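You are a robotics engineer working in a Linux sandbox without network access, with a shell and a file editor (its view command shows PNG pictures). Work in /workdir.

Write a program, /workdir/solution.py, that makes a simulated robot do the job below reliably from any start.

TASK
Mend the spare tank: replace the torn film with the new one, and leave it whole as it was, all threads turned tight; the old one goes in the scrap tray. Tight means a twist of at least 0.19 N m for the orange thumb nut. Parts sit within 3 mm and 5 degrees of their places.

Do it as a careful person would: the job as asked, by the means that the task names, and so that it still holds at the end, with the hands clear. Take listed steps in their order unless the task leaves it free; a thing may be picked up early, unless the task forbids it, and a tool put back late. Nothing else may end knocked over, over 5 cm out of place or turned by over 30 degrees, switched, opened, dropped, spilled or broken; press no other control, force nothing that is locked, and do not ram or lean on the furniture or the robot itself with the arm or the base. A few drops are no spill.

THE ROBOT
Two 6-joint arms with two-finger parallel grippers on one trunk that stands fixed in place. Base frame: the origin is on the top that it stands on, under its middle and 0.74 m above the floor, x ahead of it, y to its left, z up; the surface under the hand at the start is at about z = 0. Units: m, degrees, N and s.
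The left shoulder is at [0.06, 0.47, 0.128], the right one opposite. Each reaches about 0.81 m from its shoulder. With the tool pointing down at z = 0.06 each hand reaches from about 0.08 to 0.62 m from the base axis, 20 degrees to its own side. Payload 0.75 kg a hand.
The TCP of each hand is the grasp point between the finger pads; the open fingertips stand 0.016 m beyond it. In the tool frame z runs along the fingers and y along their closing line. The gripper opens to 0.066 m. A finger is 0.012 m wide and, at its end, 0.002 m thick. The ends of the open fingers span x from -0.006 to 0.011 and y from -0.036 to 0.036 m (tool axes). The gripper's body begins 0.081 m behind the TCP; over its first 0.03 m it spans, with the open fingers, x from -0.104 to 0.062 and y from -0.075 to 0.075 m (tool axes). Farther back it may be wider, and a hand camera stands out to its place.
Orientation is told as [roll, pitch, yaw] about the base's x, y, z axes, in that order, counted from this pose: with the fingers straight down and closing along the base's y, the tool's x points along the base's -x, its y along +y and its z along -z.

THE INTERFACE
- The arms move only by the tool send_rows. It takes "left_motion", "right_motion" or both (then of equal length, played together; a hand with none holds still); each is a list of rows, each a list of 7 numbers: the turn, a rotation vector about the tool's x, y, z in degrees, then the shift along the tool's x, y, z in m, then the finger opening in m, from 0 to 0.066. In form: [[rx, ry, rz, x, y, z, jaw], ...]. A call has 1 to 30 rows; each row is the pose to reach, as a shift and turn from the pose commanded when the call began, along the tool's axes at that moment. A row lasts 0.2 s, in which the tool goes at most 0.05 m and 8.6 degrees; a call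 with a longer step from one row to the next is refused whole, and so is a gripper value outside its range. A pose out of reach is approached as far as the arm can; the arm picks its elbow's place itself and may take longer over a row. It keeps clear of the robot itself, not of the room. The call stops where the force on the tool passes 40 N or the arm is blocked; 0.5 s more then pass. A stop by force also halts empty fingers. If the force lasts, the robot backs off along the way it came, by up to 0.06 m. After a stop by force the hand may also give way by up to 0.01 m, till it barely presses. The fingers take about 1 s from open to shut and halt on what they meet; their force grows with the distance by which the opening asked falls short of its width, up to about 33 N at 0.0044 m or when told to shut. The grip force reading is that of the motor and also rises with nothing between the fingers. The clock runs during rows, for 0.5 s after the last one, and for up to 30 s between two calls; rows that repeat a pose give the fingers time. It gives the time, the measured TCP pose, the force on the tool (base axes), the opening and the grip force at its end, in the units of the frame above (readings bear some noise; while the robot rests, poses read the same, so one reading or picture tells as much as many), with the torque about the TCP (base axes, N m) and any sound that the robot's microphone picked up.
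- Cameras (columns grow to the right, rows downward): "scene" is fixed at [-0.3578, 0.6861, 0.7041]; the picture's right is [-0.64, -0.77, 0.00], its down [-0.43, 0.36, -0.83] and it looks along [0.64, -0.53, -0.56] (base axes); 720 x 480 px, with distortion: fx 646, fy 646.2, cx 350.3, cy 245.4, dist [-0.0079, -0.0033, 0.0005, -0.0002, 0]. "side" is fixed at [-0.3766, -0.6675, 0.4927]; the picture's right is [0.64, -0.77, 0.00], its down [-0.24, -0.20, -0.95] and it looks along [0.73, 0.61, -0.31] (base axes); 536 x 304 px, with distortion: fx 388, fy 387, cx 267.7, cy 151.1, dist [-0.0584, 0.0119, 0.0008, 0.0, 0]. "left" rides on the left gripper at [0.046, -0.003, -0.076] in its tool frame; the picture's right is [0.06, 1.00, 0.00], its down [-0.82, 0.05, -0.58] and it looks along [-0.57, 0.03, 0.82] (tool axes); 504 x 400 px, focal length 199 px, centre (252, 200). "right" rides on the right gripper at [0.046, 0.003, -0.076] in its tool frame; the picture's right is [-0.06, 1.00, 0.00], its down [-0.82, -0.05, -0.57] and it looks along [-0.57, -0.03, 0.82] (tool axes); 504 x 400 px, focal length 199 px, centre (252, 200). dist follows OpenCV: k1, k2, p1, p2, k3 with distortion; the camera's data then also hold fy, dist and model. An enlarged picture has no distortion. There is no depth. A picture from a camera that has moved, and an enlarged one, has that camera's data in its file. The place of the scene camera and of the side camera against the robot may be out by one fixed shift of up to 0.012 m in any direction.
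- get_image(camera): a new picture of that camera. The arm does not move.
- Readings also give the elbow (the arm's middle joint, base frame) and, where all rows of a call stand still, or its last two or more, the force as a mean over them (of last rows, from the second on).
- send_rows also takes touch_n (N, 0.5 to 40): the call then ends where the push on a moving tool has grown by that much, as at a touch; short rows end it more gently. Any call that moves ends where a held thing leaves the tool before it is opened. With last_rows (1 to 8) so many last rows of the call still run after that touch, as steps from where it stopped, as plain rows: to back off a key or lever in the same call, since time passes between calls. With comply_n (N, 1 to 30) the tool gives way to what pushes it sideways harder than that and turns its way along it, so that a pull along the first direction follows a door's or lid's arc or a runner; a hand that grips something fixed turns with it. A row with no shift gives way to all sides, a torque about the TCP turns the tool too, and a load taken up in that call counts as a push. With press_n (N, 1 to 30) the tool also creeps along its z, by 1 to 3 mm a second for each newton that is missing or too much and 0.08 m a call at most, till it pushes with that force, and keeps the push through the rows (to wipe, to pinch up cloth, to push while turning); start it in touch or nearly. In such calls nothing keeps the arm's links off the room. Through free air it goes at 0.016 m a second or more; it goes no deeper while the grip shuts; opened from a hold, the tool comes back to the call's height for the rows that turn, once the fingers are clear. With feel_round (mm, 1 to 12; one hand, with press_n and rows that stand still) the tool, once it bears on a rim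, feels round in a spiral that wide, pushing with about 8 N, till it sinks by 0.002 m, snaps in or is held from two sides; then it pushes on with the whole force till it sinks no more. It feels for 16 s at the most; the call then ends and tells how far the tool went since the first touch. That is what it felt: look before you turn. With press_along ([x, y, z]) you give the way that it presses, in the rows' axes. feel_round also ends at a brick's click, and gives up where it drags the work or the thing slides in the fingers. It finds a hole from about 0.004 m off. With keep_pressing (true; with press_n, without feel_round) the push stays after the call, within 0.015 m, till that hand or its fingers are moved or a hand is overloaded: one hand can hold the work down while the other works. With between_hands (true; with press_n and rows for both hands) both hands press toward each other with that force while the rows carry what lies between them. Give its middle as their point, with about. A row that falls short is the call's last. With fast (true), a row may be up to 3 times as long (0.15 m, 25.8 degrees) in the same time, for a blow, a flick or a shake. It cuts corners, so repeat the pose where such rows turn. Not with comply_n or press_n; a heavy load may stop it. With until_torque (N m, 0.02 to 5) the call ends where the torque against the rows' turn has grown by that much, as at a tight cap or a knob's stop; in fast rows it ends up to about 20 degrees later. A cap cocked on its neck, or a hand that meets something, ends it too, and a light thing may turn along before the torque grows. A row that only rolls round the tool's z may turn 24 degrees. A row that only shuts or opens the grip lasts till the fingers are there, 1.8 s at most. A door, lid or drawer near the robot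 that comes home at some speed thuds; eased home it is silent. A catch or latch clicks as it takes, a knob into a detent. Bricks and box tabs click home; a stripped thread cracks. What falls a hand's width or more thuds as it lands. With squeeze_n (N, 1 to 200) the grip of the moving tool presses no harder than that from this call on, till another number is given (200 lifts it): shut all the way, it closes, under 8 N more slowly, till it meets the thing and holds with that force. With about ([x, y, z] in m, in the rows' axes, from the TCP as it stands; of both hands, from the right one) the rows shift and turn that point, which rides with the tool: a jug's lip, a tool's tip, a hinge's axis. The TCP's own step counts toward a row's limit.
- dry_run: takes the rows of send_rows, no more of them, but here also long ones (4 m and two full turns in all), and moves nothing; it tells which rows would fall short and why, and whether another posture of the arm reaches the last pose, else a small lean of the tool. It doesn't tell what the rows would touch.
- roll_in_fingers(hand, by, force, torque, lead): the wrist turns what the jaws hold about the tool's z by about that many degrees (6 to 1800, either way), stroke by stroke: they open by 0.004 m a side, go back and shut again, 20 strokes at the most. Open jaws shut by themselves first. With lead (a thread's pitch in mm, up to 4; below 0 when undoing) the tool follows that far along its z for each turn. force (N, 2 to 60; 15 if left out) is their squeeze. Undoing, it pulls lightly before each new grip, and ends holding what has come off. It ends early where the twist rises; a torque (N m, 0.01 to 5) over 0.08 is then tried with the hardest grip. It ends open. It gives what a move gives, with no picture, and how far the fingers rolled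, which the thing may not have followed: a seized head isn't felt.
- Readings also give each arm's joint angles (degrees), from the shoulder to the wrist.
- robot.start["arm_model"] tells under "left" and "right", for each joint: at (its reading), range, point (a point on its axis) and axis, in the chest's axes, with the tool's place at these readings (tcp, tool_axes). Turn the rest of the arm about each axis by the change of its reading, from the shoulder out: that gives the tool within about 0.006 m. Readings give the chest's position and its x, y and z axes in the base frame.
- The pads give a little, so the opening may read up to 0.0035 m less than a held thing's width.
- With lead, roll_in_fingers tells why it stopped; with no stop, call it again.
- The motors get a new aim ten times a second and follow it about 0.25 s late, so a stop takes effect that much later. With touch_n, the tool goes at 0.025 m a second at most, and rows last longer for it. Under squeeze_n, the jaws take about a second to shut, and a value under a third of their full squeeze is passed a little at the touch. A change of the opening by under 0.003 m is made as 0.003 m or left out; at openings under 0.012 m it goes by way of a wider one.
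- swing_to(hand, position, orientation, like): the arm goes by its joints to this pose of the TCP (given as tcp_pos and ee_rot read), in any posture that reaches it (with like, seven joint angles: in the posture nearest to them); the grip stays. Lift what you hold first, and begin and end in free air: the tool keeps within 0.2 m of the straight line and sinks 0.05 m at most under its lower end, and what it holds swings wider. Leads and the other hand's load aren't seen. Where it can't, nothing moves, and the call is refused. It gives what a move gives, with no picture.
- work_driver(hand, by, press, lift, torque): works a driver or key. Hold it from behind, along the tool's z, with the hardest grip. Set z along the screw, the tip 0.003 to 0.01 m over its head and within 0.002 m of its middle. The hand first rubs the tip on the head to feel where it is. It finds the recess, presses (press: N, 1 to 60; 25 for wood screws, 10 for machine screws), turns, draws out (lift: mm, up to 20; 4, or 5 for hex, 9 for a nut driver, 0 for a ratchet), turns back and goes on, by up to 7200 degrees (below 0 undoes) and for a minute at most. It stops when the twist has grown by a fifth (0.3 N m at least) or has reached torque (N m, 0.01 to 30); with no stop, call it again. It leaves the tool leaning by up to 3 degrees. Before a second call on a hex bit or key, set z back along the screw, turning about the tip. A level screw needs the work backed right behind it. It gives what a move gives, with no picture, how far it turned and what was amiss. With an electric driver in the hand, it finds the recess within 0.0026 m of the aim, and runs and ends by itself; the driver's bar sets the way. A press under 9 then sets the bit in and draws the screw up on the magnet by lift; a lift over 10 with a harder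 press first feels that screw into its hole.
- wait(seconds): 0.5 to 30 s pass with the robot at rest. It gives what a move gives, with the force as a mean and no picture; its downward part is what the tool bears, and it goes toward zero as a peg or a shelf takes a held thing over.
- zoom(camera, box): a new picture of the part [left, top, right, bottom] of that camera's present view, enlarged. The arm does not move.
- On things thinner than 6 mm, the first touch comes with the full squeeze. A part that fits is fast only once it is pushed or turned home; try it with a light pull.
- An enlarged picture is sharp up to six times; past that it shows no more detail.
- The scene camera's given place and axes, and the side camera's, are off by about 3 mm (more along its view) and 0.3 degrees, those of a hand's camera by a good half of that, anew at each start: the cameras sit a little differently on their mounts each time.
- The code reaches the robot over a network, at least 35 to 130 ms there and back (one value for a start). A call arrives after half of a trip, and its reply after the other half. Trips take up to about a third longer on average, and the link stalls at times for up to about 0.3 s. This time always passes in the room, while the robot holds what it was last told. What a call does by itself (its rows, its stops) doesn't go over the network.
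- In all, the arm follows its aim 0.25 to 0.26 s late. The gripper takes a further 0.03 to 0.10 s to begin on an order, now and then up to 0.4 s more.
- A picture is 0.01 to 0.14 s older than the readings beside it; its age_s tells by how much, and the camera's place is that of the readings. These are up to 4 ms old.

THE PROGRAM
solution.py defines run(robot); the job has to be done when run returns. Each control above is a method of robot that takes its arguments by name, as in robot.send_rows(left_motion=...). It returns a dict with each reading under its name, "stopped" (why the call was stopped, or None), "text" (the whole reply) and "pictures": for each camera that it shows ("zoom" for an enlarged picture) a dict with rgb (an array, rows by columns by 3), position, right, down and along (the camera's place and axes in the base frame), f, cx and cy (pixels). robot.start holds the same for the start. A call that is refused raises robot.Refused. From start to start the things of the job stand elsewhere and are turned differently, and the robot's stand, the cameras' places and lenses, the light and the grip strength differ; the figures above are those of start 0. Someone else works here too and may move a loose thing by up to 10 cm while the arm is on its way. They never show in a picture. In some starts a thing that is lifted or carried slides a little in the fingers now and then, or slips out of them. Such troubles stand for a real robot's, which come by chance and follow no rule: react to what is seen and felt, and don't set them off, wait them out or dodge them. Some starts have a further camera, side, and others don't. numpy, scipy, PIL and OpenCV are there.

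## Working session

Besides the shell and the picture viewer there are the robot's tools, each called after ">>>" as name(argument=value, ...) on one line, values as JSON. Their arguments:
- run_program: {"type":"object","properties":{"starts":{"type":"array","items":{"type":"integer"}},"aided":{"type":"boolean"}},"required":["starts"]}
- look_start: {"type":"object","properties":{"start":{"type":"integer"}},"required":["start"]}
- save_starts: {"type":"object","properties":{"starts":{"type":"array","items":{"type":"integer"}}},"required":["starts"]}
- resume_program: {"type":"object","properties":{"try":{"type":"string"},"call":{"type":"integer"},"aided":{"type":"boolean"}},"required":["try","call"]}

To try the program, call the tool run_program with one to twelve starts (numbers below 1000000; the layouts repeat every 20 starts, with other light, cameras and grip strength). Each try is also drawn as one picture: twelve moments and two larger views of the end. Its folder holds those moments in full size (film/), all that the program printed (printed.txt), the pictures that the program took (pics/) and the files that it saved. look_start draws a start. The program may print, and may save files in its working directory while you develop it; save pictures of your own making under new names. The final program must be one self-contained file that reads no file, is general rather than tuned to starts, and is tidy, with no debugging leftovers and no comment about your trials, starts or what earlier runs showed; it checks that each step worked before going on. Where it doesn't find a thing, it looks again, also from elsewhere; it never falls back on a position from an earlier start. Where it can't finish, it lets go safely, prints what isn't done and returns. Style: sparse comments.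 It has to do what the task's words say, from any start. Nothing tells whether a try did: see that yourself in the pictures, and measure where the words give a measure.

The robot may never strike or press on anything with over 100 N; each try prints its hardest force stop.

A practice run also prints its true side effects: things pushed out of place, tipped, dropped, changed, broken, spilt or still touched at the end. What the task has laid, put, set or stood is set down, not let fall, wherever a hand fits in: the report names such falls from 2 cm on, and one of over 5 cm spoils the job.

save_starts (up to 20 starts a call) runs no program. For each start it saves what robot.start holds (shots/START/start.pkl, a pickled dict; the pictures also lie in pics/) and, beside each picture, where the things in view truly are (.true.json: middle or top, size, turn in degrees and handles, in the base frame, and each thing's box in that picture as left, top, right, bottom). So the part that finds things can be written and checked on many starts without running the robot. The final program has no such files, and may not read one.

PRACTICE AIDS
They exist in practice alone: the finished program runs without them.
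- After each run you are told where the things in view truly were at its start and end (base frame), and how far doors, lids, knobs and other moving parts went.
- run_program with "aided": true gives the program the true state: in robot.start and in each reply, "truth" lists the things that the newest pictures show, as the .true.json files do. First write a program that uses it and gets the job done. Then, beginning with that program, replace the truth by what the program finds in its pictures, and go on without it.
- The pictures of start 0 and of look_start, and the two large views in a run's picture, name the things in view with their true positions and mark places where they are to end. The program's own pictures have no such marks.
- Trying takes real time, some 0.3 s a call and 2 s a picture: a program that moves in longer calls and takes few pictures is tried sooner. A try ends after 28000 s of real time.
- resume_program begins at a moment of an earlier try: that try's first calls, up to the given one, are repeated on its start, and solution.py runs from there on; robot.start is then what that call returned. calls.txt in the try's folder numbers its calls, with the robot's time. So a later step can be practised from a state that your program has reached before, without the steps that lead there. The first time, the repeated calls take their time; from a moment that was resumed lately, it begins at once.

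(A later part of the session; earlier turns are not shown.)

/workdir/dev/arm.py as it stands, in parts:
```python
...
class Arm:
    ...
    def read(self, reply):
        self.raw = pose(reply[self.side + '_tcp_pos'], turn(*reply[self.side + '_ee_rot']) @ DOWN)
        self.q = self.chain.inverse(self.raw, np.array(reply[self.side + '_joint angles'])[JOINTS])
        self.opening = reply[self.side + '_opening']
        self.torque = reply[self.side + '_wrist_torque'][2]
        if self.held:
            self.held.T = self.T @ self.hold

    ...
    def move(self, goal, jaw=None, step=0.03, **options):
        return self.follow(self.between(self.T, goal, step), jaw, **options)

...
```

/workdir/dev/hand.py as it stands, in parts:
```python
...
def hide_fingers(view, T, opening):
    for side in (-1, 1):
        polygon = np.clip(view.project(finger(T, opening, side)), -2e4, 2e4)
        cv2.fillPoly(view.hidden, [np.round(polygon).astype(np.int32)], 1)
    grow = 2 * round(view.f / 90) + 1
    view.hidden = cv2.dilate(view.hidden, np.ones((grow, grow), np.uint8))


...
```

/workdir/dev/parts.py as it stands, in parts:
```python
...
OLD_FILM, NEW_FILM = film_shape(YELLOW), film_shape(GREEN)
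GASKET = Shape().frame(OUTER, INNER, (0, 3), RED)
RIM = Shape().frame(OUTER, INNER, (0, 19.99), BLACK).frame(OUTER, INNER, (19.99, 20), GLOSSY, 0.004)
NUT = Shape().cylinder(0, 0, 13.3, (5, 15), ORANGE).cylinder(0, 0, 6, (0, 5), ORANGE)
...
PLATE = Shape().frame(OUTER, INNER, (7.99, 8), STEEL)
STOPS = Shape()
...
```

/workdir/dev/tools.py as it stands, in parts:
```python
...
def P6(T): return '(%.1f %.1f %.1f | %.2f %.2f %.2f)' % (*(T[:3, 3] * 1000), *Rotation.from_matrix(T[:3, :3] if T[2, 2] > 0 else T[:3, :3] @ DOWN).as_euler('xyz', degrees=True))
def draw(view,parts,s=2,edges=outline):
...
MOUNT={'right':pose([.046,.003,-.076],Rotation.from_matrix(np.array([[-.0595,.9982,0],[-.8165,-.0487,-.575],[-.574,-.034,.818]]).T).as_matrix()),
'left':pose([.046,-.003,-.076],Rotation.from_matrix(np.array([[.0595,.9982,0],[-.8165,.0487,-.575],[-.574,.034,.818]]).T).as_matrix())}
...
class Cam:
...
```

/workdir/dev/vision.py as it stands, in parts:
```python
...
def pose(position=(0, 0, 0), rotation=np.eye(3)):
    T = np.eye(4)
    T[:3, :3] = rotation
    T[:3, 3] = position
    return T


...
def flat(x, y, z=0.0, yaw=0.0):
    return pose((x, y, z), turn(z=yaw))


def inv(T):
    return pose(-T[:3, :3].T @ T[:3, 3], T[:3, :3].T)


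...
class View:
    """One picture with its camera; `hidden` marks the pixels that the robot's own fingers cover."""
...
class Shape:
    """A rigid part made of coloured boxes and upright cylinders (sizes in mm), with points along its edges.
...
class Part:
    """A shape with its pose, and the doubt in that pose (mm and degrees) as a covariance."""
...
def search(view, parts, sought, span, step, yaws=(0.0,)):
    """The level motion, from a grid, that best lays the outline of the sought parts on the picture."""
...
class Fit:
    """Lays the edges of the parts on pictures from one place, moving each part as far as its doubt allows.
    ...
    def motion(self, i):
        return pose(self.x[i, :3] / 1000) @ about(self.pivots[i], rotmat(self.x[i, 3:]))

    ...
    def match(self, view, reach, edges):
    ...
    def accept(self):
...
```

```bash
cd /workdir; sed -n '/^class Part/,/^def search/p' dev/vision.py
```

```text
class Part:
    """A shape with its pose, and the doubt in that pose (mm and degrees) as a covariance."""

    def __init__(self, name, shape, T, doubt=(0.01,) * 6):
        self.name, self.shape = name, shape
        self.set(T, doubt)

    def set(self, T, doubt):
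        self.T, self.cov = T, np.diag(np.square(doubt, dtype=float))

    def loosen(self, doubt):
        self.cov = self.cov + np.diag(np.square(doubt))

    def lowest(self):
        return apply(self.T, self.shape.edges[:, :3])[:, 2].min()


def cast(eye, rays, bodies):
    """Depth and colour of the first of the (shape, pose) bodies along each ray."""
    depth, colour = np.full(len(rays), np.inf), np.full(len(rays), OTHER)
    for shape, T in bodies:
        d, c = shape.cast(apply(inv(T), eye), rays @ T[:3, :3])
        first = d < depth
        depth[first], colour[first] = d[first], c[first]
    return depth, colour


def outline(view, bodies):
    """Edge points that should show as a change of colour: place, normal, colour inside and outside, and body."""
    rows = np.vstack([np.c_[apply(T, s.edges[:, :3]), s.edges[:, 3:6] @ T[:3, :3].T, s.edges[:, 6:9] @ T[:3, :3].T,
                            s.edges[:, 9:], [i] * len(s.edges)] for i, (s, T) in enumerate(bodies)])
    rows = rows[(view.depth(rows[:, :3]) > 0.02) & view.shows(view.project(rows[:, :3]), 3)]
    inset, own, owner = rows[:, 6:9], rows[:, 10].astype(int), rows[:, 11].astype(int)
    across, radius = np.cross(rows[:, 3:6], rows[:, :3] - view.eye), rows[:, 9:10]
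    sine = np.clip(radius / (np.linalg.norm(across, axis=1, keepdims=True) + 1e-9), -1, 1)
    across = unit(across)
    points = rows[:, :3] + radius * (np.sqrt(1 - sine ** 2) * across + sine * np.cross(rows[:, 3:6], across))
    pixels, depth = view.project(points), view.depth(points)
    along = view.project(points + 1e-4 * rows[:, 3:6]) - pixels
    normals = unit(along[:, ::-1] * (1, -1))
    (da, ca), (db, cb) = (cast(view.eye, view.rays(pixels + s * 0.1 * normals), bodies) for s in (-1, 1))
    slack = 0.001 + depth / view.f
    a_is_own = (ca == own) & (np.abs(da - depth) < slack) & (db > depth - slack)
    b_is_own = (cb == own) & (np.abs(db - depth) < slack) & (da > depth - slack)
    keep = (ca != cb) & (a_is_own | b_is_own) & (np.linalg.norm(along, axis=1) > 0.3e-4 * view.f / depth)
    for s, colour in ((-1, ca), (1, cb)):
        further = cast(view.eye, view.rays((pixels + s * 1.5 * normals)[keep]), bodies)[1]
        keep[keep] = (further == colour[keep]) | ((colour == STEEL) & (own != STEEL))[keep] & (further != own[keep])
    points += inset - across * (np.sign((across * inset).sum(1)) * np.linalg.norm(inset, axis=1) / 2 ** 0.5)[:, None]
    beyond = np.where(b_is_own, ca, cb)
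    # Steel mirrors its surroundings, so its edge is where the colour behind it ends.
    steel = own == STEEL
    normals[b_is_own != steel] *= -1
    inside = np.where(steel, np.where(beyond == OTHER, TABLE, beyond), own)
    outside = np.where(steel | (beyond == STEEL), OTHER, beyond)
    return points[keep], normals[keep], inside[keep], outside[keep], owner[keep]


def find_edges(view, points, normals, inside, outside, reach):
    """Search along each normal for the expected change of colour; gives the pixels found and their quality."""
    pixels = view.project(points)
    steps = np.arange(-reach - 3, reach + 3.01, 0.5)
    line = pixels[:, None] + steps[None, :, None] * normals[:, None]
    side = normals[:, None, ::-1] * (1, -1)
    profile = (view.sample(line) + view.sample(line + side) + view.sample(line - side)) / 3
    scores = colour_scores(profile)
    n = np.arange(len(points))
    own, beyond = scores[n, :, inside], scores[n, :, outside]
    beyond[outside == OTHER] = 1.0
    fall = profile[:, 3:-7] - profile[:, 7:-3]
    strength = np.linalg.norm(fall, axis=2)
    colours = ramp(np.maximum(own[:, :-10], own[:, 2:-8]) - np.minimum(own[:, 10:], own[:, 8:-2]), 0.05, 0.6)
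    colours *= 0.4 + 0.6 * beyond[:, 10:]
    # A glossy black face may show in any shade, a grey lip may border on shadow, and orange pales at a grazing angle.
    glossy = ((inside == GLOSSY) | (outside == GLOSSY))[:, None]
    shadow = (inside == GREY)[:, None] & (fall.sum(2) > 0)
    warm = profile[:, 2:-8, 0] > profile[:, 2:-8, 2]
    paled = (inside == ORANGE)[:, None] & (fall[..., 0] - fall[..., 2] > 8) & warm
    colours = np.maximum(colours, 0.5 * (glossy | shadow | paled)) * view.shows(line[:, 5:-5])
    peak = np.zeros(strength.shape, bool)
    peak[:, 1:-1] = (strength[:, 1:-1] >= strength[:, :-2]) & (strength[:, 1:-1] > strength[:, 2:])
    quality = colours * ramp(strength, 5, 30) * peak
    offsets = steps[5:-5]
    best = np.clip((quality * np.exp(-0.5 * (offsets / reach) ** 2)).argmax(1), 1, len(offsets) - 2)
    a, b, c = strength[n, best - 1], strength[n, best], strength[n, best + 1]
    shift = offsets[best] + 0.5 * np.clip(0.5 * (a - c) / np.minimum(a - 2 * b + c, -1e-6), -0.5, 0.5)
    return pixels + shift[:, None] * normals, quality[n, best]


def search(view, parts, sought, span, step, yaws=(0.0,)):
```

```bash
cd /workdir; sed -n '/^def search/,/^def level_grid/p' dev/vision.py | head -130; cat dev/hand.py | head -40; cat dev/tools.py | head -40
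```

```text
def search(view, parts, sought, span, step, yaws=(0.0,)):
    """The level motion, from a grid, that best lays the outline of the sought parts on the picture."""
    points, normals, inside, _, owner = outline(view, [(p.shape, p.T) for p in parts])
    pick = np.flatnonzero(np.array([p in sought for p in parts])[owner] & (inside != TABLE))
    if len(pick) < 6:
        return np.eye(4)
    pick = pick[::1 + len(pick) // 400]
    points, normals, inside = points[pick], normals[pick], inside[pick]
    grid = np.arange(-round(span / step), round(span / step) + 1) * step
    middle = points.mean(0)
    turns = [about(middle, turn(z=yaw)) for yaw in yaws]
    motions = np.array([pose((x, y, 0)) @ T for T in turns for x in grid for y in grid])
    gap = max(1.0, step * view.f / np.median(view.depth(points)))
    maps = cv2.GaussianBlur(colour_scores(view.smooth), (0, 0), gap)
    pixels = view.project(np.einsum('mij,nj->mni', motions[:, :3, :3], points) + motions[:, None, :3, 3])
    a, b = (np.clip(np.round(pixels + s * gap * normals), 0, view.size - 1).astype(int) for s in (-1, 1))
    change = maps[a[..., 1], a[..., 0], inside] - maps[b[..., 1], b[..., 0], inside]
    total = (change * view.shows(pixels) * np.where(inside >= BLACK, 0.3, 1.0)).sum(1)
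    total *= 1 - 0.05 * np.linalg.norm(motions[:, :3, :3] @ middle + motions[:, :3, 3] - middle, axis=1) / span
    return motions[total.argmax()] if total.max() > 0 else np.eye(4)


class Fit:
    """Lays the edges of the parts on pictures from one place, moving each part as far as its doubt allows.

    With an arm, its camera may be off as well. `reaches` are the search distances in mm, round by round;
    `first` gives some parts, or under the arm all that it does not hold, a motion to begin with.
    """

    def __init__(self, views, parts, reaches=(4, 2, 1, 1), arm=None, first=None, edges=outline):
        self.views, self.parts, self.arm = views, list(parts), arm
        self.movers = self.parts + [arm] * bool(arm)
        self.held = [bool(arm) and p is arm.held for p in self.movers]
        self.pivots = np.array([(arm if held else p).T[:3, 3] for p, held in zip(self.movers, self.held)])
        self.x = np.zeros((len(self.movers), 6))
        for i, mover in enumerate(self.movers):
            M = (first or {}).get(mover, np.eye(4))
            self.x[i] = *(apply(M, self.pivots[i]) - self.pivots[i]) * 1000, *rotvec(M[:3, :3])
        self.prior = block_diag(*[np.linalg.inv(p.cov) for p in self.movers])
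        for reach in reaches:
            found = [self.match(view, reach, edges) for view in views]
            for step in range(5):
                self.improve(found, 0.6 ** (step + 1))

    def motion(self, i):
        return pose(self.x[i, :3] / 1000) @ about(self.pivots[i], rotmat(self.x[i, 3:]))

    def apparent(self, i):
        return self.motion(-1) @ self.motion(i) if self.arm and not self.held[i] else self.motion(i)

    def match(self, view, reach, edges):
        motions = [self.apparent(i) for i in range(len(self.parts))]
        points, normals, inside, outside, owner = edges(view, [(p.shape, M @ p.T) for p, M in zip(self.parts, motions)])
        # Edges between two black faces often do not show; a miss there counts half.
        due = 1 - 0.5 * (np.isin(inside, (BLACK, GLOSSY)) & np.isin(outside, (BLACK, GLOSSY)))
        found = []
        for i in np.unique(owner):
            own = owner == i
            scale = view.f / 1000 / np.median(view.depth(points[own]))
            pixels = round(float(np.clip(reach * scale, 2, 60)))
            seen, quality = find_edges(view, points[own], normals[own], inside[own], outside[own], pixels)
            found.append((i, apply(inv(motions[i]), points[own]), normals[own], seen, quality, due[own], pixels, scale))
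        return found

    def improve(self, found, tightness):
        self.H, g = self.prior.copy(), -self.prior @ self.x.ravel()
        self.matched, self.expected = np.zeros((2, len(self.parts)))
        for view, matches in zip(self.views, found):
            for i, points, normals, seen, quality, due, pixels, scale in matches:
                P = apply(self.apparent(i), points)
                now = view.project(P)
                error = ((seen - now) * normals).sum(1)
                lean = (normals * (now - view.centre)).sum(1, keepdims=True) / view.f
                slope = (normals @ view.axes[:2] - lean * view.axes[2]) * (view.f / view.depth(P))[:, None]
                movers = [i] + [len(self.parts)] * (bool(self.arm) and not self.held[i])
                levers = [P - self.pivots[k] - self.x[k, :3] / 1000 for k in movers]
                J = np.hstack([np.c_[slope / 1000, np.radians(np.cross(lever, slope))] for lever in levers])
                noise = max(0.6, 0.12 * scale, pixels * tightness)
                weight = quality * (quality > 0.25) / (1 + (error / noise) ** 2) ** 2 / (2.5 * noise) ** 2
                columns = (6 * np.array(movers)[:, None] + np.arange(6)).ravel()
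                self.H[np.ix_(columns, columns)] += J.T @ (J * weight[:, None])
                g[columns] += J.T @ (weight * error)
                hit = (quality > 0.25) & (np.abs(error) < max(1.0, 0.4 * scale))
                self.matched[i] += hit.sum()
                self.expected[i] += np.maximum(hit, due).sum()
        self.x += np.linalg.solve(self.H, g).reshape(-1, 6)

    def count(self, *parts):
        return sum(self.matched[self.parts.index(p)] for p in parts or self.parts)

    def share(self, *parts):
        """The share of these parts' edges that lie where the pictures show them."""
        return self.count(*parts) / max(1, sum(self.expected[self.parts.index(p)] for p in parts))

    def accept(self):
        back = inv(self.motion(-1)) if self.arm else np.eye(4)
        cov = np.linalg.inv(self.H)
        for i, mover in enumerate(self.movers):
            mover.cov = cov[6 * i:6 * i + 6, 6 * i:6 * i + 6]
            if mover is self.arm:
                mover.correct(back)
            elif self.held[i]:
                self.arm.hold = inv(self.arm.T) @ self.motion(i) @ mover.T
            else:
                mover.T = self.motion(i) @ mover.T
        for view in self.views:
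            view.move(back)


CELL = 0.004


def level_grid(centre, half, z=0.0):


# ---------------------------------------------------------------- the fingers as their camera sees them

# Outline of one shut finger in the tool frame: the tip's two corners, then round the blade and its knuckle.
FINGER = np.array([[8.4, -0.1, 15.5], [-1.9, -0.2, 15.5], [-26.6, 6.8, -51.7], [-38, 12, -63], [-12, 2, -75],
                   [11, 39, -69], [29, 22, -54], [31, 18, -52], [19.2, 22.2, -35.5]]) / 1000


def finger(T, opening, side):
    return apply(T, (FINGER + (0, opening / 2, 0)) * (1, side, 1))


def hide_fingers(view, T, opening):
    for side in (-1, 1):
        polygon = np.clip(view.project(finger(T, opening, side)), -2e4, 2e4)
        cv2.fillPoly(view.hidden, [np.round(polygon).astype(np.int32)], 1)
    grow = 2 * round(view.f / 90) + 1
    view.hidden = cv2.dilate(view.hidden, np.ones((grow, grow), np.uint8))


def finger_edges(view, bodies):
    opening, T = bodies[0]
    points, normals = [], []
    for side in (-1, 1):
        corners = finger(T, opening, side)
        middle = view.project(0.35 * (corners[0] + corners[1]) + 0.15 * (corners[2] + corners[-1]))
        for a, b, start, end in ((0, 1, 0.15, 0.85), (1, 2, 0.03, 0.45), (0, -1, 0.03, 0.4)):
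            line = corners[a] + (corners[b] - corners[a]) * np.linspace(start, end, 30)[:, None]
            first, last = view.project(line[[0, -1]])
            normal = unit(last - first)[::-1] * (1, -1)
            points += list(line)
            normals += [normal * np.sign(normal @ (first - middle))] * len(line)
    seen = view.shows(view.project(points), 4)
    return np.array(points)[seen], np.array(normals)[seen], *(np.full(seen.sum(), v) for v in (BLACK, OTHER, 0))
import json,sys,os,glob,pickle
sys.path.insert(0,'/workdir/dev')
for _f in('vision','parts','hand'): exec(open('/workdir/dev/%s.py'%_f).read())
from mont import mont
np.set_printoptions(precision=3,suppress=True,linewidth=170)
def P6(T): return '(%.1f %.1f %.1f | %.2f %.2f %.2f)' % (*(T[:3, 3] * 1000), *Rotation.from_matrix(T[:3, :3] if T[2, 2] > 0 else T[:3, :3] @ DOWN).as_euler('xyz', degrees=True))
def draw(view,parts,s=2,edges=outline):
    im=cv2.resize(np.clip(view.rgb*1.2,0,255).astype(np.uint8)[...,::-1],None,fx=s,fy=s,interpolation=cv2.INTER_CUBIC)
    cs,_=cv2.findContours(cv2.resize(view.hidden,None,fx=s,fy=s,interpolation=cv2.INTER_NEAREST),cv2.RETR_LIST,cv2.CHAIN_APPROX_NONE)
    cv2.drawContours(im,cs,-1,(255,255,0),1)
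    if not parts: return im
    P,N,a,b,o=edges(view,[(p.shape,p.T) for p in parts])
    if len(P)==0: return im
    px=view.project(P); tol=max(1,.4e-3*view.f/np.median(view.depth(P))); seen,q=find_edges(view,P,N,a,b,round(2*tol))
    for p,e,qq in zip(px,seen,q):
        cv2.circle(im,tuple(((p+.5)*s*16-8).astype(int)),20,(0,255,0) if qq>.25 and norm(p-e)<tol else (255,0,255),-1,cv2.LINE_AA,4)
    return im
MOUNT={'right':pose([.046,.003,-.076],Rotation.from_matrix(np.array([[-.0595,.9982,0],[-.8165,-.0487,-.575],[-.574,-.034,.818]]).T).as_matrix()),
'left':pose([.046,-.003,-.076],Rotation.from_matrix(np.array([[.0595,.9982,0],[-.8165,.0487,-.575],[-.574,.034,.818]]).T).as_matrix())}
def tcp(o,side): return pose(o[side+'_tcp_pos'],turn(*o[side+'_ee_rot'])@DOWN)
def hview(pic,T,mount,opening=None):
    v=View(pic); C=T@mount; v.eye=C[:3,3]; v.axes=C[:3,:3].T
    if opening is not None: hide_fingers(v,T,opening)
    return v
class Cam:
    held=None
    def __init__(s,T,doubt): s.T=T; s.cov=np.diag(np.square(doubt,dtype=float))
    def correct(s,M): s.T=M@s.T
def truths(i):
    T={}
    for f in glob.glob(f'/workdir/shots/{i}/pics/*.true.json'):
        d=json.load(open(f)); d=d if isinstance(d,list) else d.get('things',d)
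        for t in d: T.setdefault(t['name'],t)
    return T
class Run:
    def __init__(s,name): s.log,s.start=pickle.load(open('/workdir/runs/%s/log.pkl'%name,'rb'))
    def view(s,n):
        name,kw,o=s.log[n-1]; p=list(o['pictures'].values())[0]; p=dict(p,rgb=cv2.imdecode(p['rgb'],1)); side=kw['camera']
        if side not in('left','right'): return View(p),None
        r=[e[2] for e in s.log[:n] if side+'_tcp_pos' in e[2]][-1]; T=tcp(r,side)
```

```bash
cd /workdir; cat > dev/t38.py <<'E'
exec(open('/workdir/dev/tools.py').read())
d='/workdir/runs/034_start420/pics/'
def load(n):
    j=json.load(open(d+n+'_left.json')); j['rgb']=cv2.imread(d+n+'_left.png')[...,::-1].copy()
    v=View(j); C=pose(v.eye,v.axes.T); return v,C@inv(MOUNT['left'])
B=flat(.24,.06)
stops=Part('stops',STOPS,B)
TANK=Shape()
plate=Part('plate',PLATE,B,(1,1,.1,.1,.1,.3)); old=Part('old',OLD_FILM,B@flat(0,0,.008),(1,1,.1,.1,.1,.3)); gas=Part('gas',GASKET,B@flat(0,0,.012),(1,1,.1,.1,.1,.3)); rim=Part('rim',RIM,B@flat(0,0,.015),(1,1,.1,.1,.1,.3))
nuts=[Part('nut',NUT,flat(.193,-.114,0)),Part('nut',NUT,flat(.192,.235,0))]
parts=[stops,plate,old,gas,rim]+nuts
bias=np.eye(4); ims=[]; Tp=None
for n in '198 200 205 207 209 211 213 215 217 219 221 223 226 228'.split():
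    v,T=load(n); v.move(bias); T=bias@T; hide_fingers(v,T,.03 if n<'205' else .0144)
    cam=Cam(T,(6,6,6,2,2,2) if n=='198' else (.7,.7,.7,.2,.2,.2))
    if n>='205':
        rim.T=T@inv(Tp)@rim.T; rim.cov=np.diag([4,4,4,9,9,1.])
        for p in(plate,old,gas): p.cov=np.diag([1,1,9,4,4,.2])
    fit=max((Fit([v],parts,r,cam) for r in((20,12,6,4,2,1,1),(6,4,2,1,1),(3,2,1,1))),key=Fit.count)
    bias=inv(fit.motion(-1))@bias; fit.accept(); Tp=cam.T
    print(n,'hand',P6(cam.T),*['%s %d/%d %s'%(p.name,m,e,P6(p.T)) for p,m,e in zip(parts,fit.matched,fit.expected) if p in(plate,gas,rim)],'stops %d/%d'%(fit.matched[0],fit.expected[0]))
    if n in('205','213','217','223','226','228'): ims.append(draw(v,parts,1.2))
cv2.imwrite('/tmp/a.jpg',np.vstack([np.hstack(ims[:3]),np.hstack(ims[3:])]))
E
python3 dev/t38.py
```

```text
198 hand (192.9 87.2 90.3 | 0.38 0.25 -89.64) plate 62/75 (239.6 60.0 -0.0 | -0.01 0.00 0.13) gas 52/80 (240.3 59.6 12.0 | 0.00 -0.00 0.02) rim 308/466 (240.2 59.8 15.0 | 0.02 -0.00 0.19) stops 120/129
200 hand (192.9 86.2 62.9 | 0.41 0.07 -89.63) plate 52/60 (239.7 59.9 -0.0 | 0.00 -0.01 0.15) gas 52/78 (240.3 59.6 12.0 | 0.00 -0.00 0.06) rim 318/458 (240.2 59.8 15.0 | 0.03 -0.01 0.24) stops 91/102
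205 hand (192.5 87.3 37.5 | -0.30 0.44 -89.30) plate 27/88 (240.0 60.0 -1.2 | 0.49 0.31 0.21) gas 27/247 (240.3 59.7 11.5 | -0.18 0.16 0.09) rim 88/96 (237.6 64.1 -10.6 | -0.36 0.80 0.31) stops 29/59
207 hand (191.7 87.7 37.6 | 0.06 0.57 -89.25) plate 24/88 (239.9 60.0 -1.1 | 0.41 0.26 0.21) gas 20/258 (240.3 59.8 11.4 | -0.32 0.14 0.11) rim 86/106 (237.2 64.7 -10.3 | -0.08 0.72 0.38) stops 35/59
209 hand (191.7 87.8 41.9 | 0.17 0.30 -89.55) plate 30/88 (239.9 60.5 -1.2 | -0.21 -0.05 0.17) gas 0/165 (240.3 59.8 11.4 | -0.32 0.14 0.11) rim 151/352 (237.2 64.3 -5.4 | 0.04 0.45 0.10) stops 35/63
211 hand (191.5 88.4 45.0 | 0.61 -0.38 -89.60) plate 22/96 (239.8 60.2 -0.9 | 0.23 -0.30 0.31) gas 0/158 (240.3 59.8 11.4 | -0.32 0.14 0.11) rim 156/324 (236.9 64.3 -4.1 | -0.37 2.21 0.11) stops 42/72
213 hand (191.3 88.2 49.0 | 1.36 -1.57 -89.54) plate 9/84 (239.8 60.3 -1.4 | 0.22 -0.50 0.31) gas 0/154 (240.3 59.8 11.4 | -0.32 0.14 0.11) rim 107/314 (235.3 63.0 -1.6 | -0.13 4.22 0.39) stops 39/55
215 hand (191.2 88.6 54.4 | 1.83 -4.74 -89.56) plate 10/70 (239.9 60.4 -1.6 | 0.36 -0.10 0.26) gas 2/104 (240.3 59.8 11.2 | -0.39 0.21 0.11) rim 93/340 (236.1 60.4 5.0 | -4.36 5.43 0.04) stops 33/47
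217 hand (191.4 89.2 56.4 | 1.46 -6.43 -89.48) plate 11/65 (239.8 60.5 -1.4 | -0.41 -0.50 0.27) gas 13/132 (240.3 59.8 11.3 | -0.49 0.17 0.12) rim 156/383 (235.5 59.7 6.0 | -7.47 6.49 -0.38) stops 34/47
219 hand (191.3 90.9 58.5 | 1.80 -8.41 -89.34) plate 3/41 (239.8 60.6 -1.6 | -0.95 -0.48 0.24) gas 12/128 (240.4 59.8 12.3 | -0.61 -0.24 0.12) rim 170/395 (235.8 59.5 9.1 | -10.40 6.42 -0.76) stops 36/48
221 hand (190.6 93.2 61.9 | 2.78 -8.86 -89.26) plate 0/55 (239.8 60.6 -1.6 | -0.96 -0.43 0.24) gas 0/94 (240.4 59.8 12.3 | -0.61 -0.24 0.12) rim 151/410 (236.8 60.5 13.1 | -12.16 5.39 -0.31) stops 46/61
223 hand (191.3 93.9 66.2 | 2.53 -9.14 -89.10) plate 0/66 (239.8 60.6 -1.6 | -0.96 -0.43 0.24) gas 0/84 (240.4 59.8 12.3 | -0.61 -0.24 0.12) rim 142/421 (237.8 60.7 17.7 | -14.92 5.12 -0.42) stops 56/70
226 hand (188.3 93.6 72.3 | 2.82 -9.14 -88.72) plate 0/61 (239.8 60.6 -1.6 | -0.96 -0.43 0.24) gas 0/93 (240.4 59.8 12.4 | -0.57 -0.17 0.13) rim 169/509 (235.0 61.8 23.4 | -13.73 4.51 -0.07) stops 52/74
228 hand (191.4 95.0 77.2 | 2.70 -8.61 -88.57) plate 0/51 (239.8 60.6 -1.6 | -0.96 -0.43 0.24) gas 4/73 (240.4 59.7 12.9 | -0.51 0.11 0.15) rim 138/493 (239.0 63.4 28.2 | -13.98 3.01 0.11) stops 45/61
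```

View /tmp/a.jpg

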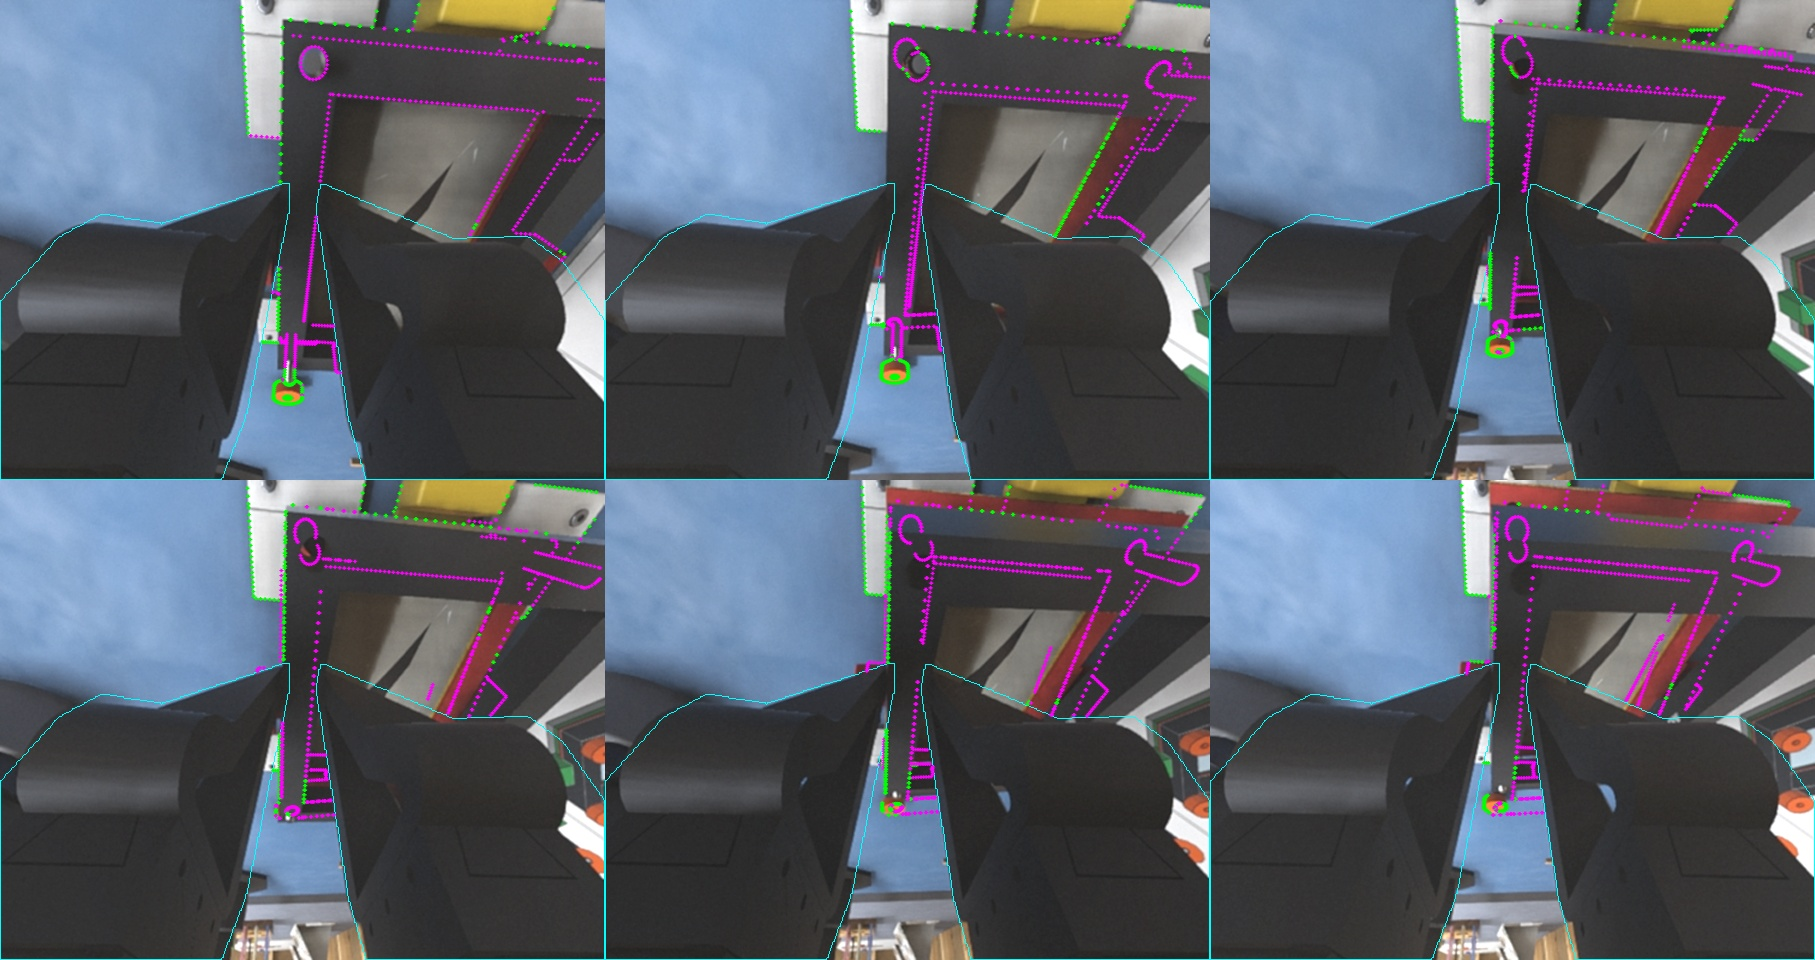

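```bash
cd /workdir; sed -i "s/rim.T=T@inv(Tp)@rim.T;/rim.T=T@inv(Tp)@rim.T if n>'205' else rim.T;/" dev/t38.py; python3 dev/t38.py | cut -c1-260
```

```text
198 hand (192.9 87.2 90.3 | 0.38 0.25 -89.64) plate 62/75 (239.6 60.0 -0.0 | -0.01 0.00 0.13) gas 52/80 (240.3 59.6 12.0 | 0.00 -0.00 0.02) rim 308/466 (240.2 59.8 15.0 | 0.02 -0.00 0.19) stops 120/129
200 hand (192.9 86.2 62.9 | 0.41 0.07 -89.63) plate 52/60 (239.7 59.9 -0.0 | 0.00 -0.01 0.15) gas 52/78 (240.3 59.6 12.0 | 0.00 -0.00 0.06) rim 318/458 (240.2 59.8 15.0 | 0.03 -0.01 0.24) stops 91/102
205 hand (192.5 87.5 37.5 | -0.31 0.43 -89.30) plate 41/47 (239.9 60.2 -1.0 | 0.37 0.12 0.32) gas 25/43 (240.3 59.7 11.5 | -0.15 0.15 0.08) rim 202/327 (239.7 60.8 15.7 | 0.41 0.37 0.24) stops 34/37
207 hand (191.7 87.7 37.6 | 0.06 0.57 -89.25) plate 43/50 (239.9 60.5 -0.8 | 0.21 0.06 0.31) gas 23/53 (240.3 59.7 11.4 | -0.27 0.17 0.09) rim 209/323 (239.1 61.1 15.9 | 0.67 0.17 0.30) stops 34/36
209 hand (191.7 87.8 41.9 | 0.17 0.30 -89.54) plate 29/39 (239.8 60.6 -1.0 | -0.04 -0.05 0.22) gas 0/5 (240.3 59.7 11.4 | -0.27 0.17 0.09) rim 232/351 (239.0 61.0 20.1 | 0.66 0.39 0.08) stops 35/37
211 hand (191.5 88.4 45.0 | 0.60 -0.39 -89.60) plate 22/47 (239.7 60.4 -0.5 | 0.44 -0.33 0.27) gas 0/3 (240.3 59.7 11.4 | -0.27 0.17 0.09) rim 221/348 (238.8 61.5 22.0 | 1.47 0.90 0.02) stops 42/44
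213 hand (191.3 88.2 48.9 | 1.33 -1.59 -89.54) plate 10/17 (239.7 60.4 -0.7 | 0.53 -0.44 0.26) gas 0/0 (240.3 59.7 11.4 | -0.27 0.17 0.09) rim 211/346 (238.6 61.1 25.9 | 2.74 0.82 0.05) stops 40/42
215 hand (191.2 88.7 54.4 | 1.78 -4.77 -89.55) plate 0/0 (239.7 60.4 -0.7 | 0.53 -0.44 0.26) gas 23/28 (240.3 59.7 10.9 | -0.09 0.12 0.09) rim 143/316 (238.8 59.8 32.2 | 1.83 0.79 0.15) stops 34/43
217 hand (191.4 89.3 56.2 | 1.40 -6.47 -89.48) plate 0/0 (239.7 60.4 -0.7 | 0.53 -0.44 0.26) gas 27/31 (240.3 59.7 11.1 | -0.41 0.20 0.10) rim 216/387 (238.6 59.8 35.0 | 1.44 1.74 0.04) stops 35/52
219 hand (191.3 91.0 58.4 | 1.73 -8.44 -89.38) plate 0/0 (239.7 60.4 -0.7 | 0.53 -0.44 0.26) gas 0/3 (240.3 59.7 11.1 | -0.41 0.20 0.10) rim 224/410 (238.6 61.1 36.8 | 0.70 1.35 -0.11) stops 35/47
221 hand (190.6 93.2 61.9 | 2.73 -8.89 -89.26) plate 0/0 (239.7 60.4 -0.7 | 0.53 -0.44 0.26) gas 0/5 (240.3 59.7 11.1 | -0.41 0.20 0.10) rim 309/460 (238.5 63.7 39.5 | 0.75 -0.19 -0.06) stops 45/53
223 hand (191.4 93.9 66.3 | 2.48 -9.18 -89.09) plate 0/0 (239.7 60.4 -0.7 | 0.53 -0.44 0.26) gas 0/11 (240.3 59.7 11.1 | -0.41 0.20 0.10) rim 323/475 (239.0 64.2 43.3 | 0.30 0.62 -0.09) stops 54/60
226 hand (188.3 93.6 72.4 | 2.78 -9.16 -88.73) plate 0/0 (239.7 60.4 -0.7 | 0.53 -0.44 0.26) gas 2/25 (240.2 59.7 10.7 | -0.19 0.13 0.10) rim 112/412 (236.8 66.0 48.9 | -0.36 0.16 0.79) stops 52/65
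228 hand (191.4 95.0 77.4 | 2.68 -8.62 -88.58) plate 0/0 (239.7 60.4 -0.7 | 0.53 -0.44 0.26) gas 5/33 (240.3 59.5 11.8 | -0.05 0.69 0.15) rim 109/401 (240.4 68.0 52.4 | 0.17 -0.43 1.28) stops 46/68
```

View /tmp/a.jpg

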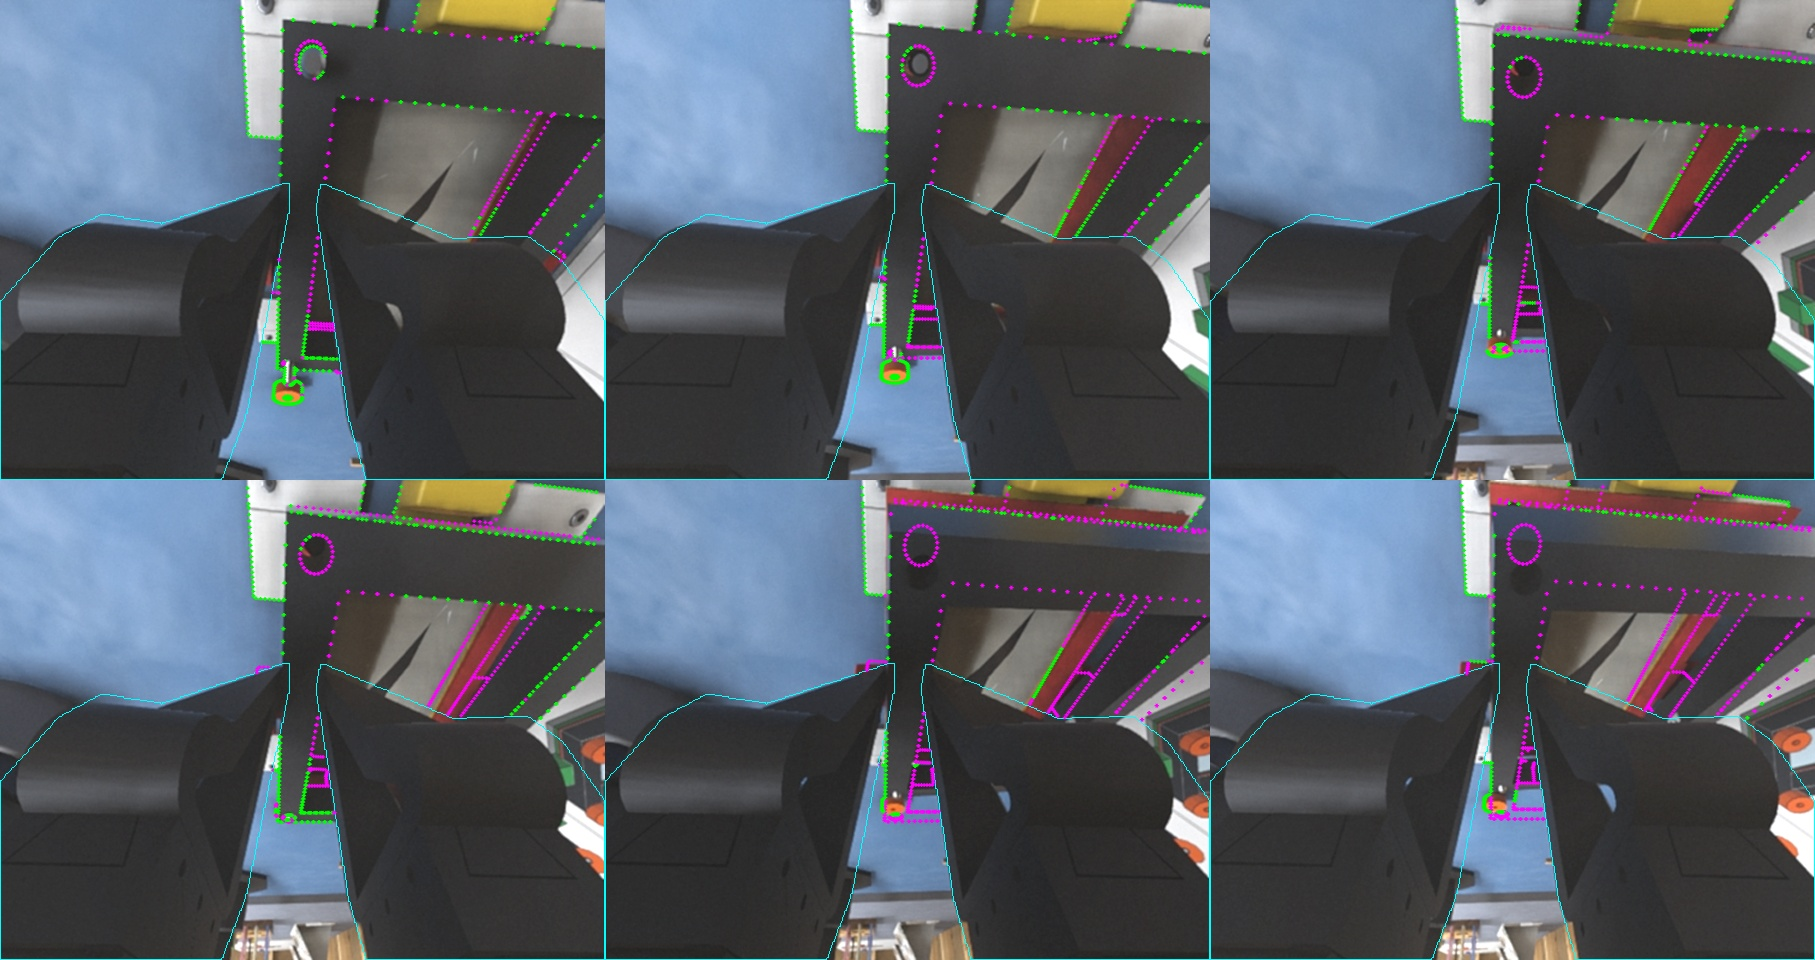

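```bash
cd /workdir; cat > dev/t39.py <<'E'
import re,glob,sys,collections,numpy as np
for d in sorted(sum((glob.glob('/workdir/runs/%s_*'%r) for r in sys.argv[1:]),[])):
    try: lines=open(d+'/log.txt').read().split('\n')
    except OSError: continue
    cur=None; seq=[]; lifted=[]; kind=None
    for l in lines+['[0 0s] send [0 0 0] [0 0 0] F [0 0 0]']:
        m=re.match(r'\[(\d+) (\d+)s\] +(.*)',l)
        if not m: continue
        t=m[3]
        if t.startswith('CARRY'): cur=t.split()[1]
        if t.startswith('TRUTH steel'):
            z,tl=re.search(r'\S+ \S+ (\S+) y\S+ t(\d+)',t).groups()
            if int(z)>24 or int(tl)>0: lifted.append((m[1],cur,z,tl))
        if not t.startswith('send'): continue
        if 'slide<take' in t and cur=='rim':
            r=[float(v) for v in re.search(r'\] \[(\S+) (\S+) (\S+)\] F',t).groups()]; f=[float(v) for v in re.search(r' F \[(\S+) (\S+) (\S+)\]',t).groups()]
            seq.append(r+f)
        elif seq:
            s=np.array(seq)
            if len(s)>4: print(d[-12:],m[1],len(s),'pitch span %.1f roll %.1f'%(np.ptp(s[:,1]),np.ptp(s[:,0])),'Fxy %.1f'%np.hypot(s[:,3],s[:,4]).max(),'Fz',s[:,5].round(0).astype(int).tolist())
            seq=[]
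    if lifted: print(d[-12:],'PLATE',lifted[:10])
E
python3 dev/t39.py 022 023 024 026 029 030 032 033 035 | cut -c1-200; ls runs/034_start412/pics/*.json | head -2
```

```text
/022_start99 PLATE [('500', 'gasket', '25', '1'), ('528', 'gasket', '28', '2'), ('530', 'gasket', '28', '3'), ('532', 'gasket', '31', '4'), ('534', 'gasket', '28', '4'), ('548', 'gasket', '28', '4'), 
024_start112 208 8 pitch span 0.9 roll 0.6 Fxy 3.2 Fz [-6, -4, -5, -5, -6, -5, -5, -4]
024_start113 183 7 pitch span 0.6 roll 0.7 Fxy 1.8 Fz [-5, -5, -6, -6, -6, -6, -6]
024_start114 186 7 pitch span 0.7 roll 0.5 Fxy 1.6 Fz [-6, -5, -6, -5, -5, -6, -5]
024_start115 202 7 pitch span 1.0 roll 0.8 Fxy 3.1 Fz [-6, -4, -5, -5, -6, -6, -5]
024_start116 186 6 pitch span 1.2 roll 0.7 Fxy 4.2 Fz [-5, -4, -6, -6, -6, -4]
024_start117 189 8 pitch span 0.7 roll 1.3 Fxy 2.1 Fz [-4, -6, -5, -5, -5, -6, -6, -3]
024_start118 189 7 pitch span 0.7 roll 1.4 Fxy 2.6 Fz [-6, -6, -5, -5, -5, -5, -5]
024_start119 183 8 pitch span 0.9 roll 0.7 Fxy 4.4 Fz [-6, -5, -6, -7, -5, -6, -6, -6]
024_start120 191 7 pitch span 1.1 roll 0.8 Fxy 3.8 Fz [-6, -5, -4, -6, -6, -5, -6]
024_start121 187 8 pitch span 0.8 roll 0.5 Fxy 2.0 Fz [-6, -7, -5, -5, -5, -6, -6, -5]
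024_start122 182 6 pitch span 1.0 roll 0.9 Fxy 2.3 Fz [-6, -5, -6, -5, -6, -6]
024_start123 198 8 pitch span 1.3 roll 0.6 Fxy 5.3 Fz [-7, -6, -5, -5, -5, -5, -6, -5]
026_start208 258 7 pitch span 1.3 roll 0.7 Fxy 1.7 Fz [-6, -6, -5, -6, -5, -5, -6]
029_start208 208 7 pitch span 1.2 roll 0.8 Fxy 1.9 Fz [-6, -5, -5, -7, -6, -6, -6]
029_start209 200 7 pitch span 0.5 roll 0.3 Fxy 1.8 Fz [-5, -7, -5, -6, -6, -6, -6]
029_start300 180 7 pitch span 1.3 roll 1.3 Fxy 2.3 Fz [-7, -4, -6, -5, -6, -4, -5]
029_start301 185 8 pitch span 1.1 roll 0.9 Fxy 2.8 Fz [-5, -6, -6, -6, -6, -5, -6, -6]
029_start303 189 8 pitch span 1.0 roll 1.0 Fxy 1.7 Fz [-7, -5, -5, -6, -5, -5, -6, -6]
029_start316 175 7 pitch span 1.2 roll 1.0 Fxy 3.0 Fz [-7, -5, -5, -7, -6, -5, -5]
029_start317 190 8 pitch span 0.7 roll 0.4 Fxy 1.8 Fz [-6, -6, -6, -5, -5, -5, -5, -4]
029_start318 191 7 pitch span 0.7 roll 0.9 Fxy 2.9 Fz [-6, -5, -6, -6, -5, -5, -6]
029_start319 184 8 pitch span 0.8 roll 0.6 Fxy 3.1 Fz [-4, -6, -6, -6, -5, -5, -5, -5]
29_start7326 208 7 pitch span 0.8 roll 0.6 Fxy 1.2 Fz [-5, -4, -7, -5, -5, -5, -6]
30_start1320 196 7 pitch span 1.1 roll 1.0 Fxy 2.0 Fz [-6, -6, -6, -5, -5, -4, -6]
30_start2321 198 8 pitch span 1.7 roll 1.6 Fxy 2.7 Fz [-5, -5, -6, -6, -6, -6, -5, -5]
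030_start302 183 6 pitch span 0.8 roll 0.4 Fxy 1.6 Fz [-6, -6, -6, -5, -6, -6]
030_start305 203 8 pitch span 1.2 roll 0.4 Fxy 2.8 Fz [-6, -6, -6, -6, -6, -5, -6, -6]
030_start307 202 9 pitch span 11.1 roll 1.7 Fxy 10.3 Fz [-2, -6, -6, -7, -6, -6, -7, -6, -4]
030_start310 199 9 pitch span 10.7 roll 2.9 Fxy 10.7 Fz [-1, -6, -7, -7, -6, -7, -7, -7, -6]
030_start310 PLATE [('191', 'rim', '25', '1'), ('195', 'rim', '26', '2'), ('197', 'rim', '26', '1')]
030_start311 184 7 pitch span 1.2 roll 1.1 Fxy 3.4 Fz [-6, -5, -6, -7, -5, -4, -5]
030_start312 200 8 pitch span 1.3 roll 1.0 Fxy 6.4 Fz [-5, -5, -5, -4, -5, -5, -6, -4]
030_start313 198 7 pitch span 1.0 roll 0.5 Fxy 1.9 Fz [-6, -5, -5, -6, -5, -5, -5]
030_start314 194 7 pitch span 0.6 roll 0.7 Fxy 1.7 Fz [-5, -6, -5, -6, -6, -6, -4]
030_start315 179 7 pitch span 1.3 roll 1.1 Fxy 2.8 Fz [-5, -5, -5, -4, -5, -5, -6]
30_start5324 202 8 pitch span 0.2 roll 0.5 Fxy 2.1 Fz [-6, -5, -6, -5, -6, -6, -6, -6]
032_start123 207 10 pitch span 2.0 roll 1.0 Fxy 9.9 Fz [-2, -4, -7, -6, -5, -8, -7, -6, -5, -5]
032_start208 206 8 pitch span 1.1 roll 1.1 Fxy 4.6 Fz [-2, -5, -4, -7, -7, -7, -4, -5]
032_start209 208 7 pitch span 1.0 roll 0.7 Fxy 2.8 Fz [-6, -6, -6, -5, -6, -5, -6]
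032_start214 195 7 pitch span 1.2 roll 1.5 Fxy 4.2 Fz [-6, -5, -5, -6, -5, -5, -5]
032_start310 197 7 pitch span 1.7 roll 1.0 Fxy 5.3 Fz [-6, -4, -6, -6, -6, -6, -6]
032_start312 191 8 pitch span 0.9 roll 0.3 Fxy 2.2 Fz [-6, -6, -5, -7, -5, -5, -4, -6]
032_start313 188 8 pitch span 1.1 roll 0.7 Fxy 1.9 Fz [-6, -6, -5, -5, -5, -6, -6, -6]
032_start400 197 7 pitch span 1.0 roll 0.8 Fxy 2.7 Fz [-4, -7, -6, -5, -6, -5, -5]
033_start123 194 7 pitch span 1.3 roll 0.5 Fxy 1.8 Fz [-6, -5, -4, -6, -5, -5, -5]
033_start208 207 7 pitch span 1.1 roll 1.0 Fxy 3.2 Fz [-7, -5, -6, -6, -6, -5, -5]
033_start209 213 7 pitch span 0.3 roll 0.5 Fxy 2.1 Fz [-6, -7, -6, -5, -6, -6, -5]
033_start214 192 7 pitch span 0.6 roll 1.3 Fxy 4.9 Fz [-5, -4, -6, -6, -5, -5, -6]
033_start312 198 8 pitch span 0.8 roll 0.9 Fxy 2.8 Fz [-5, -5, -6, -4, -5, -6, -5, -5]
033_start313 195 9 pitch span 1.6 roll 1.3 Fxy 4.7 Fz [-3, -7, -7, -7, -6, -7, -6, -5, -5]
035_start420 189 7 pitch span 1.2 roll 0.9 Fxy 3.4 Fz [-6, -6, -5, -6, -4, -5, -5]
runs/034_start412/pics/000_left.json
runs/034_start412/pics/000_right.json
```

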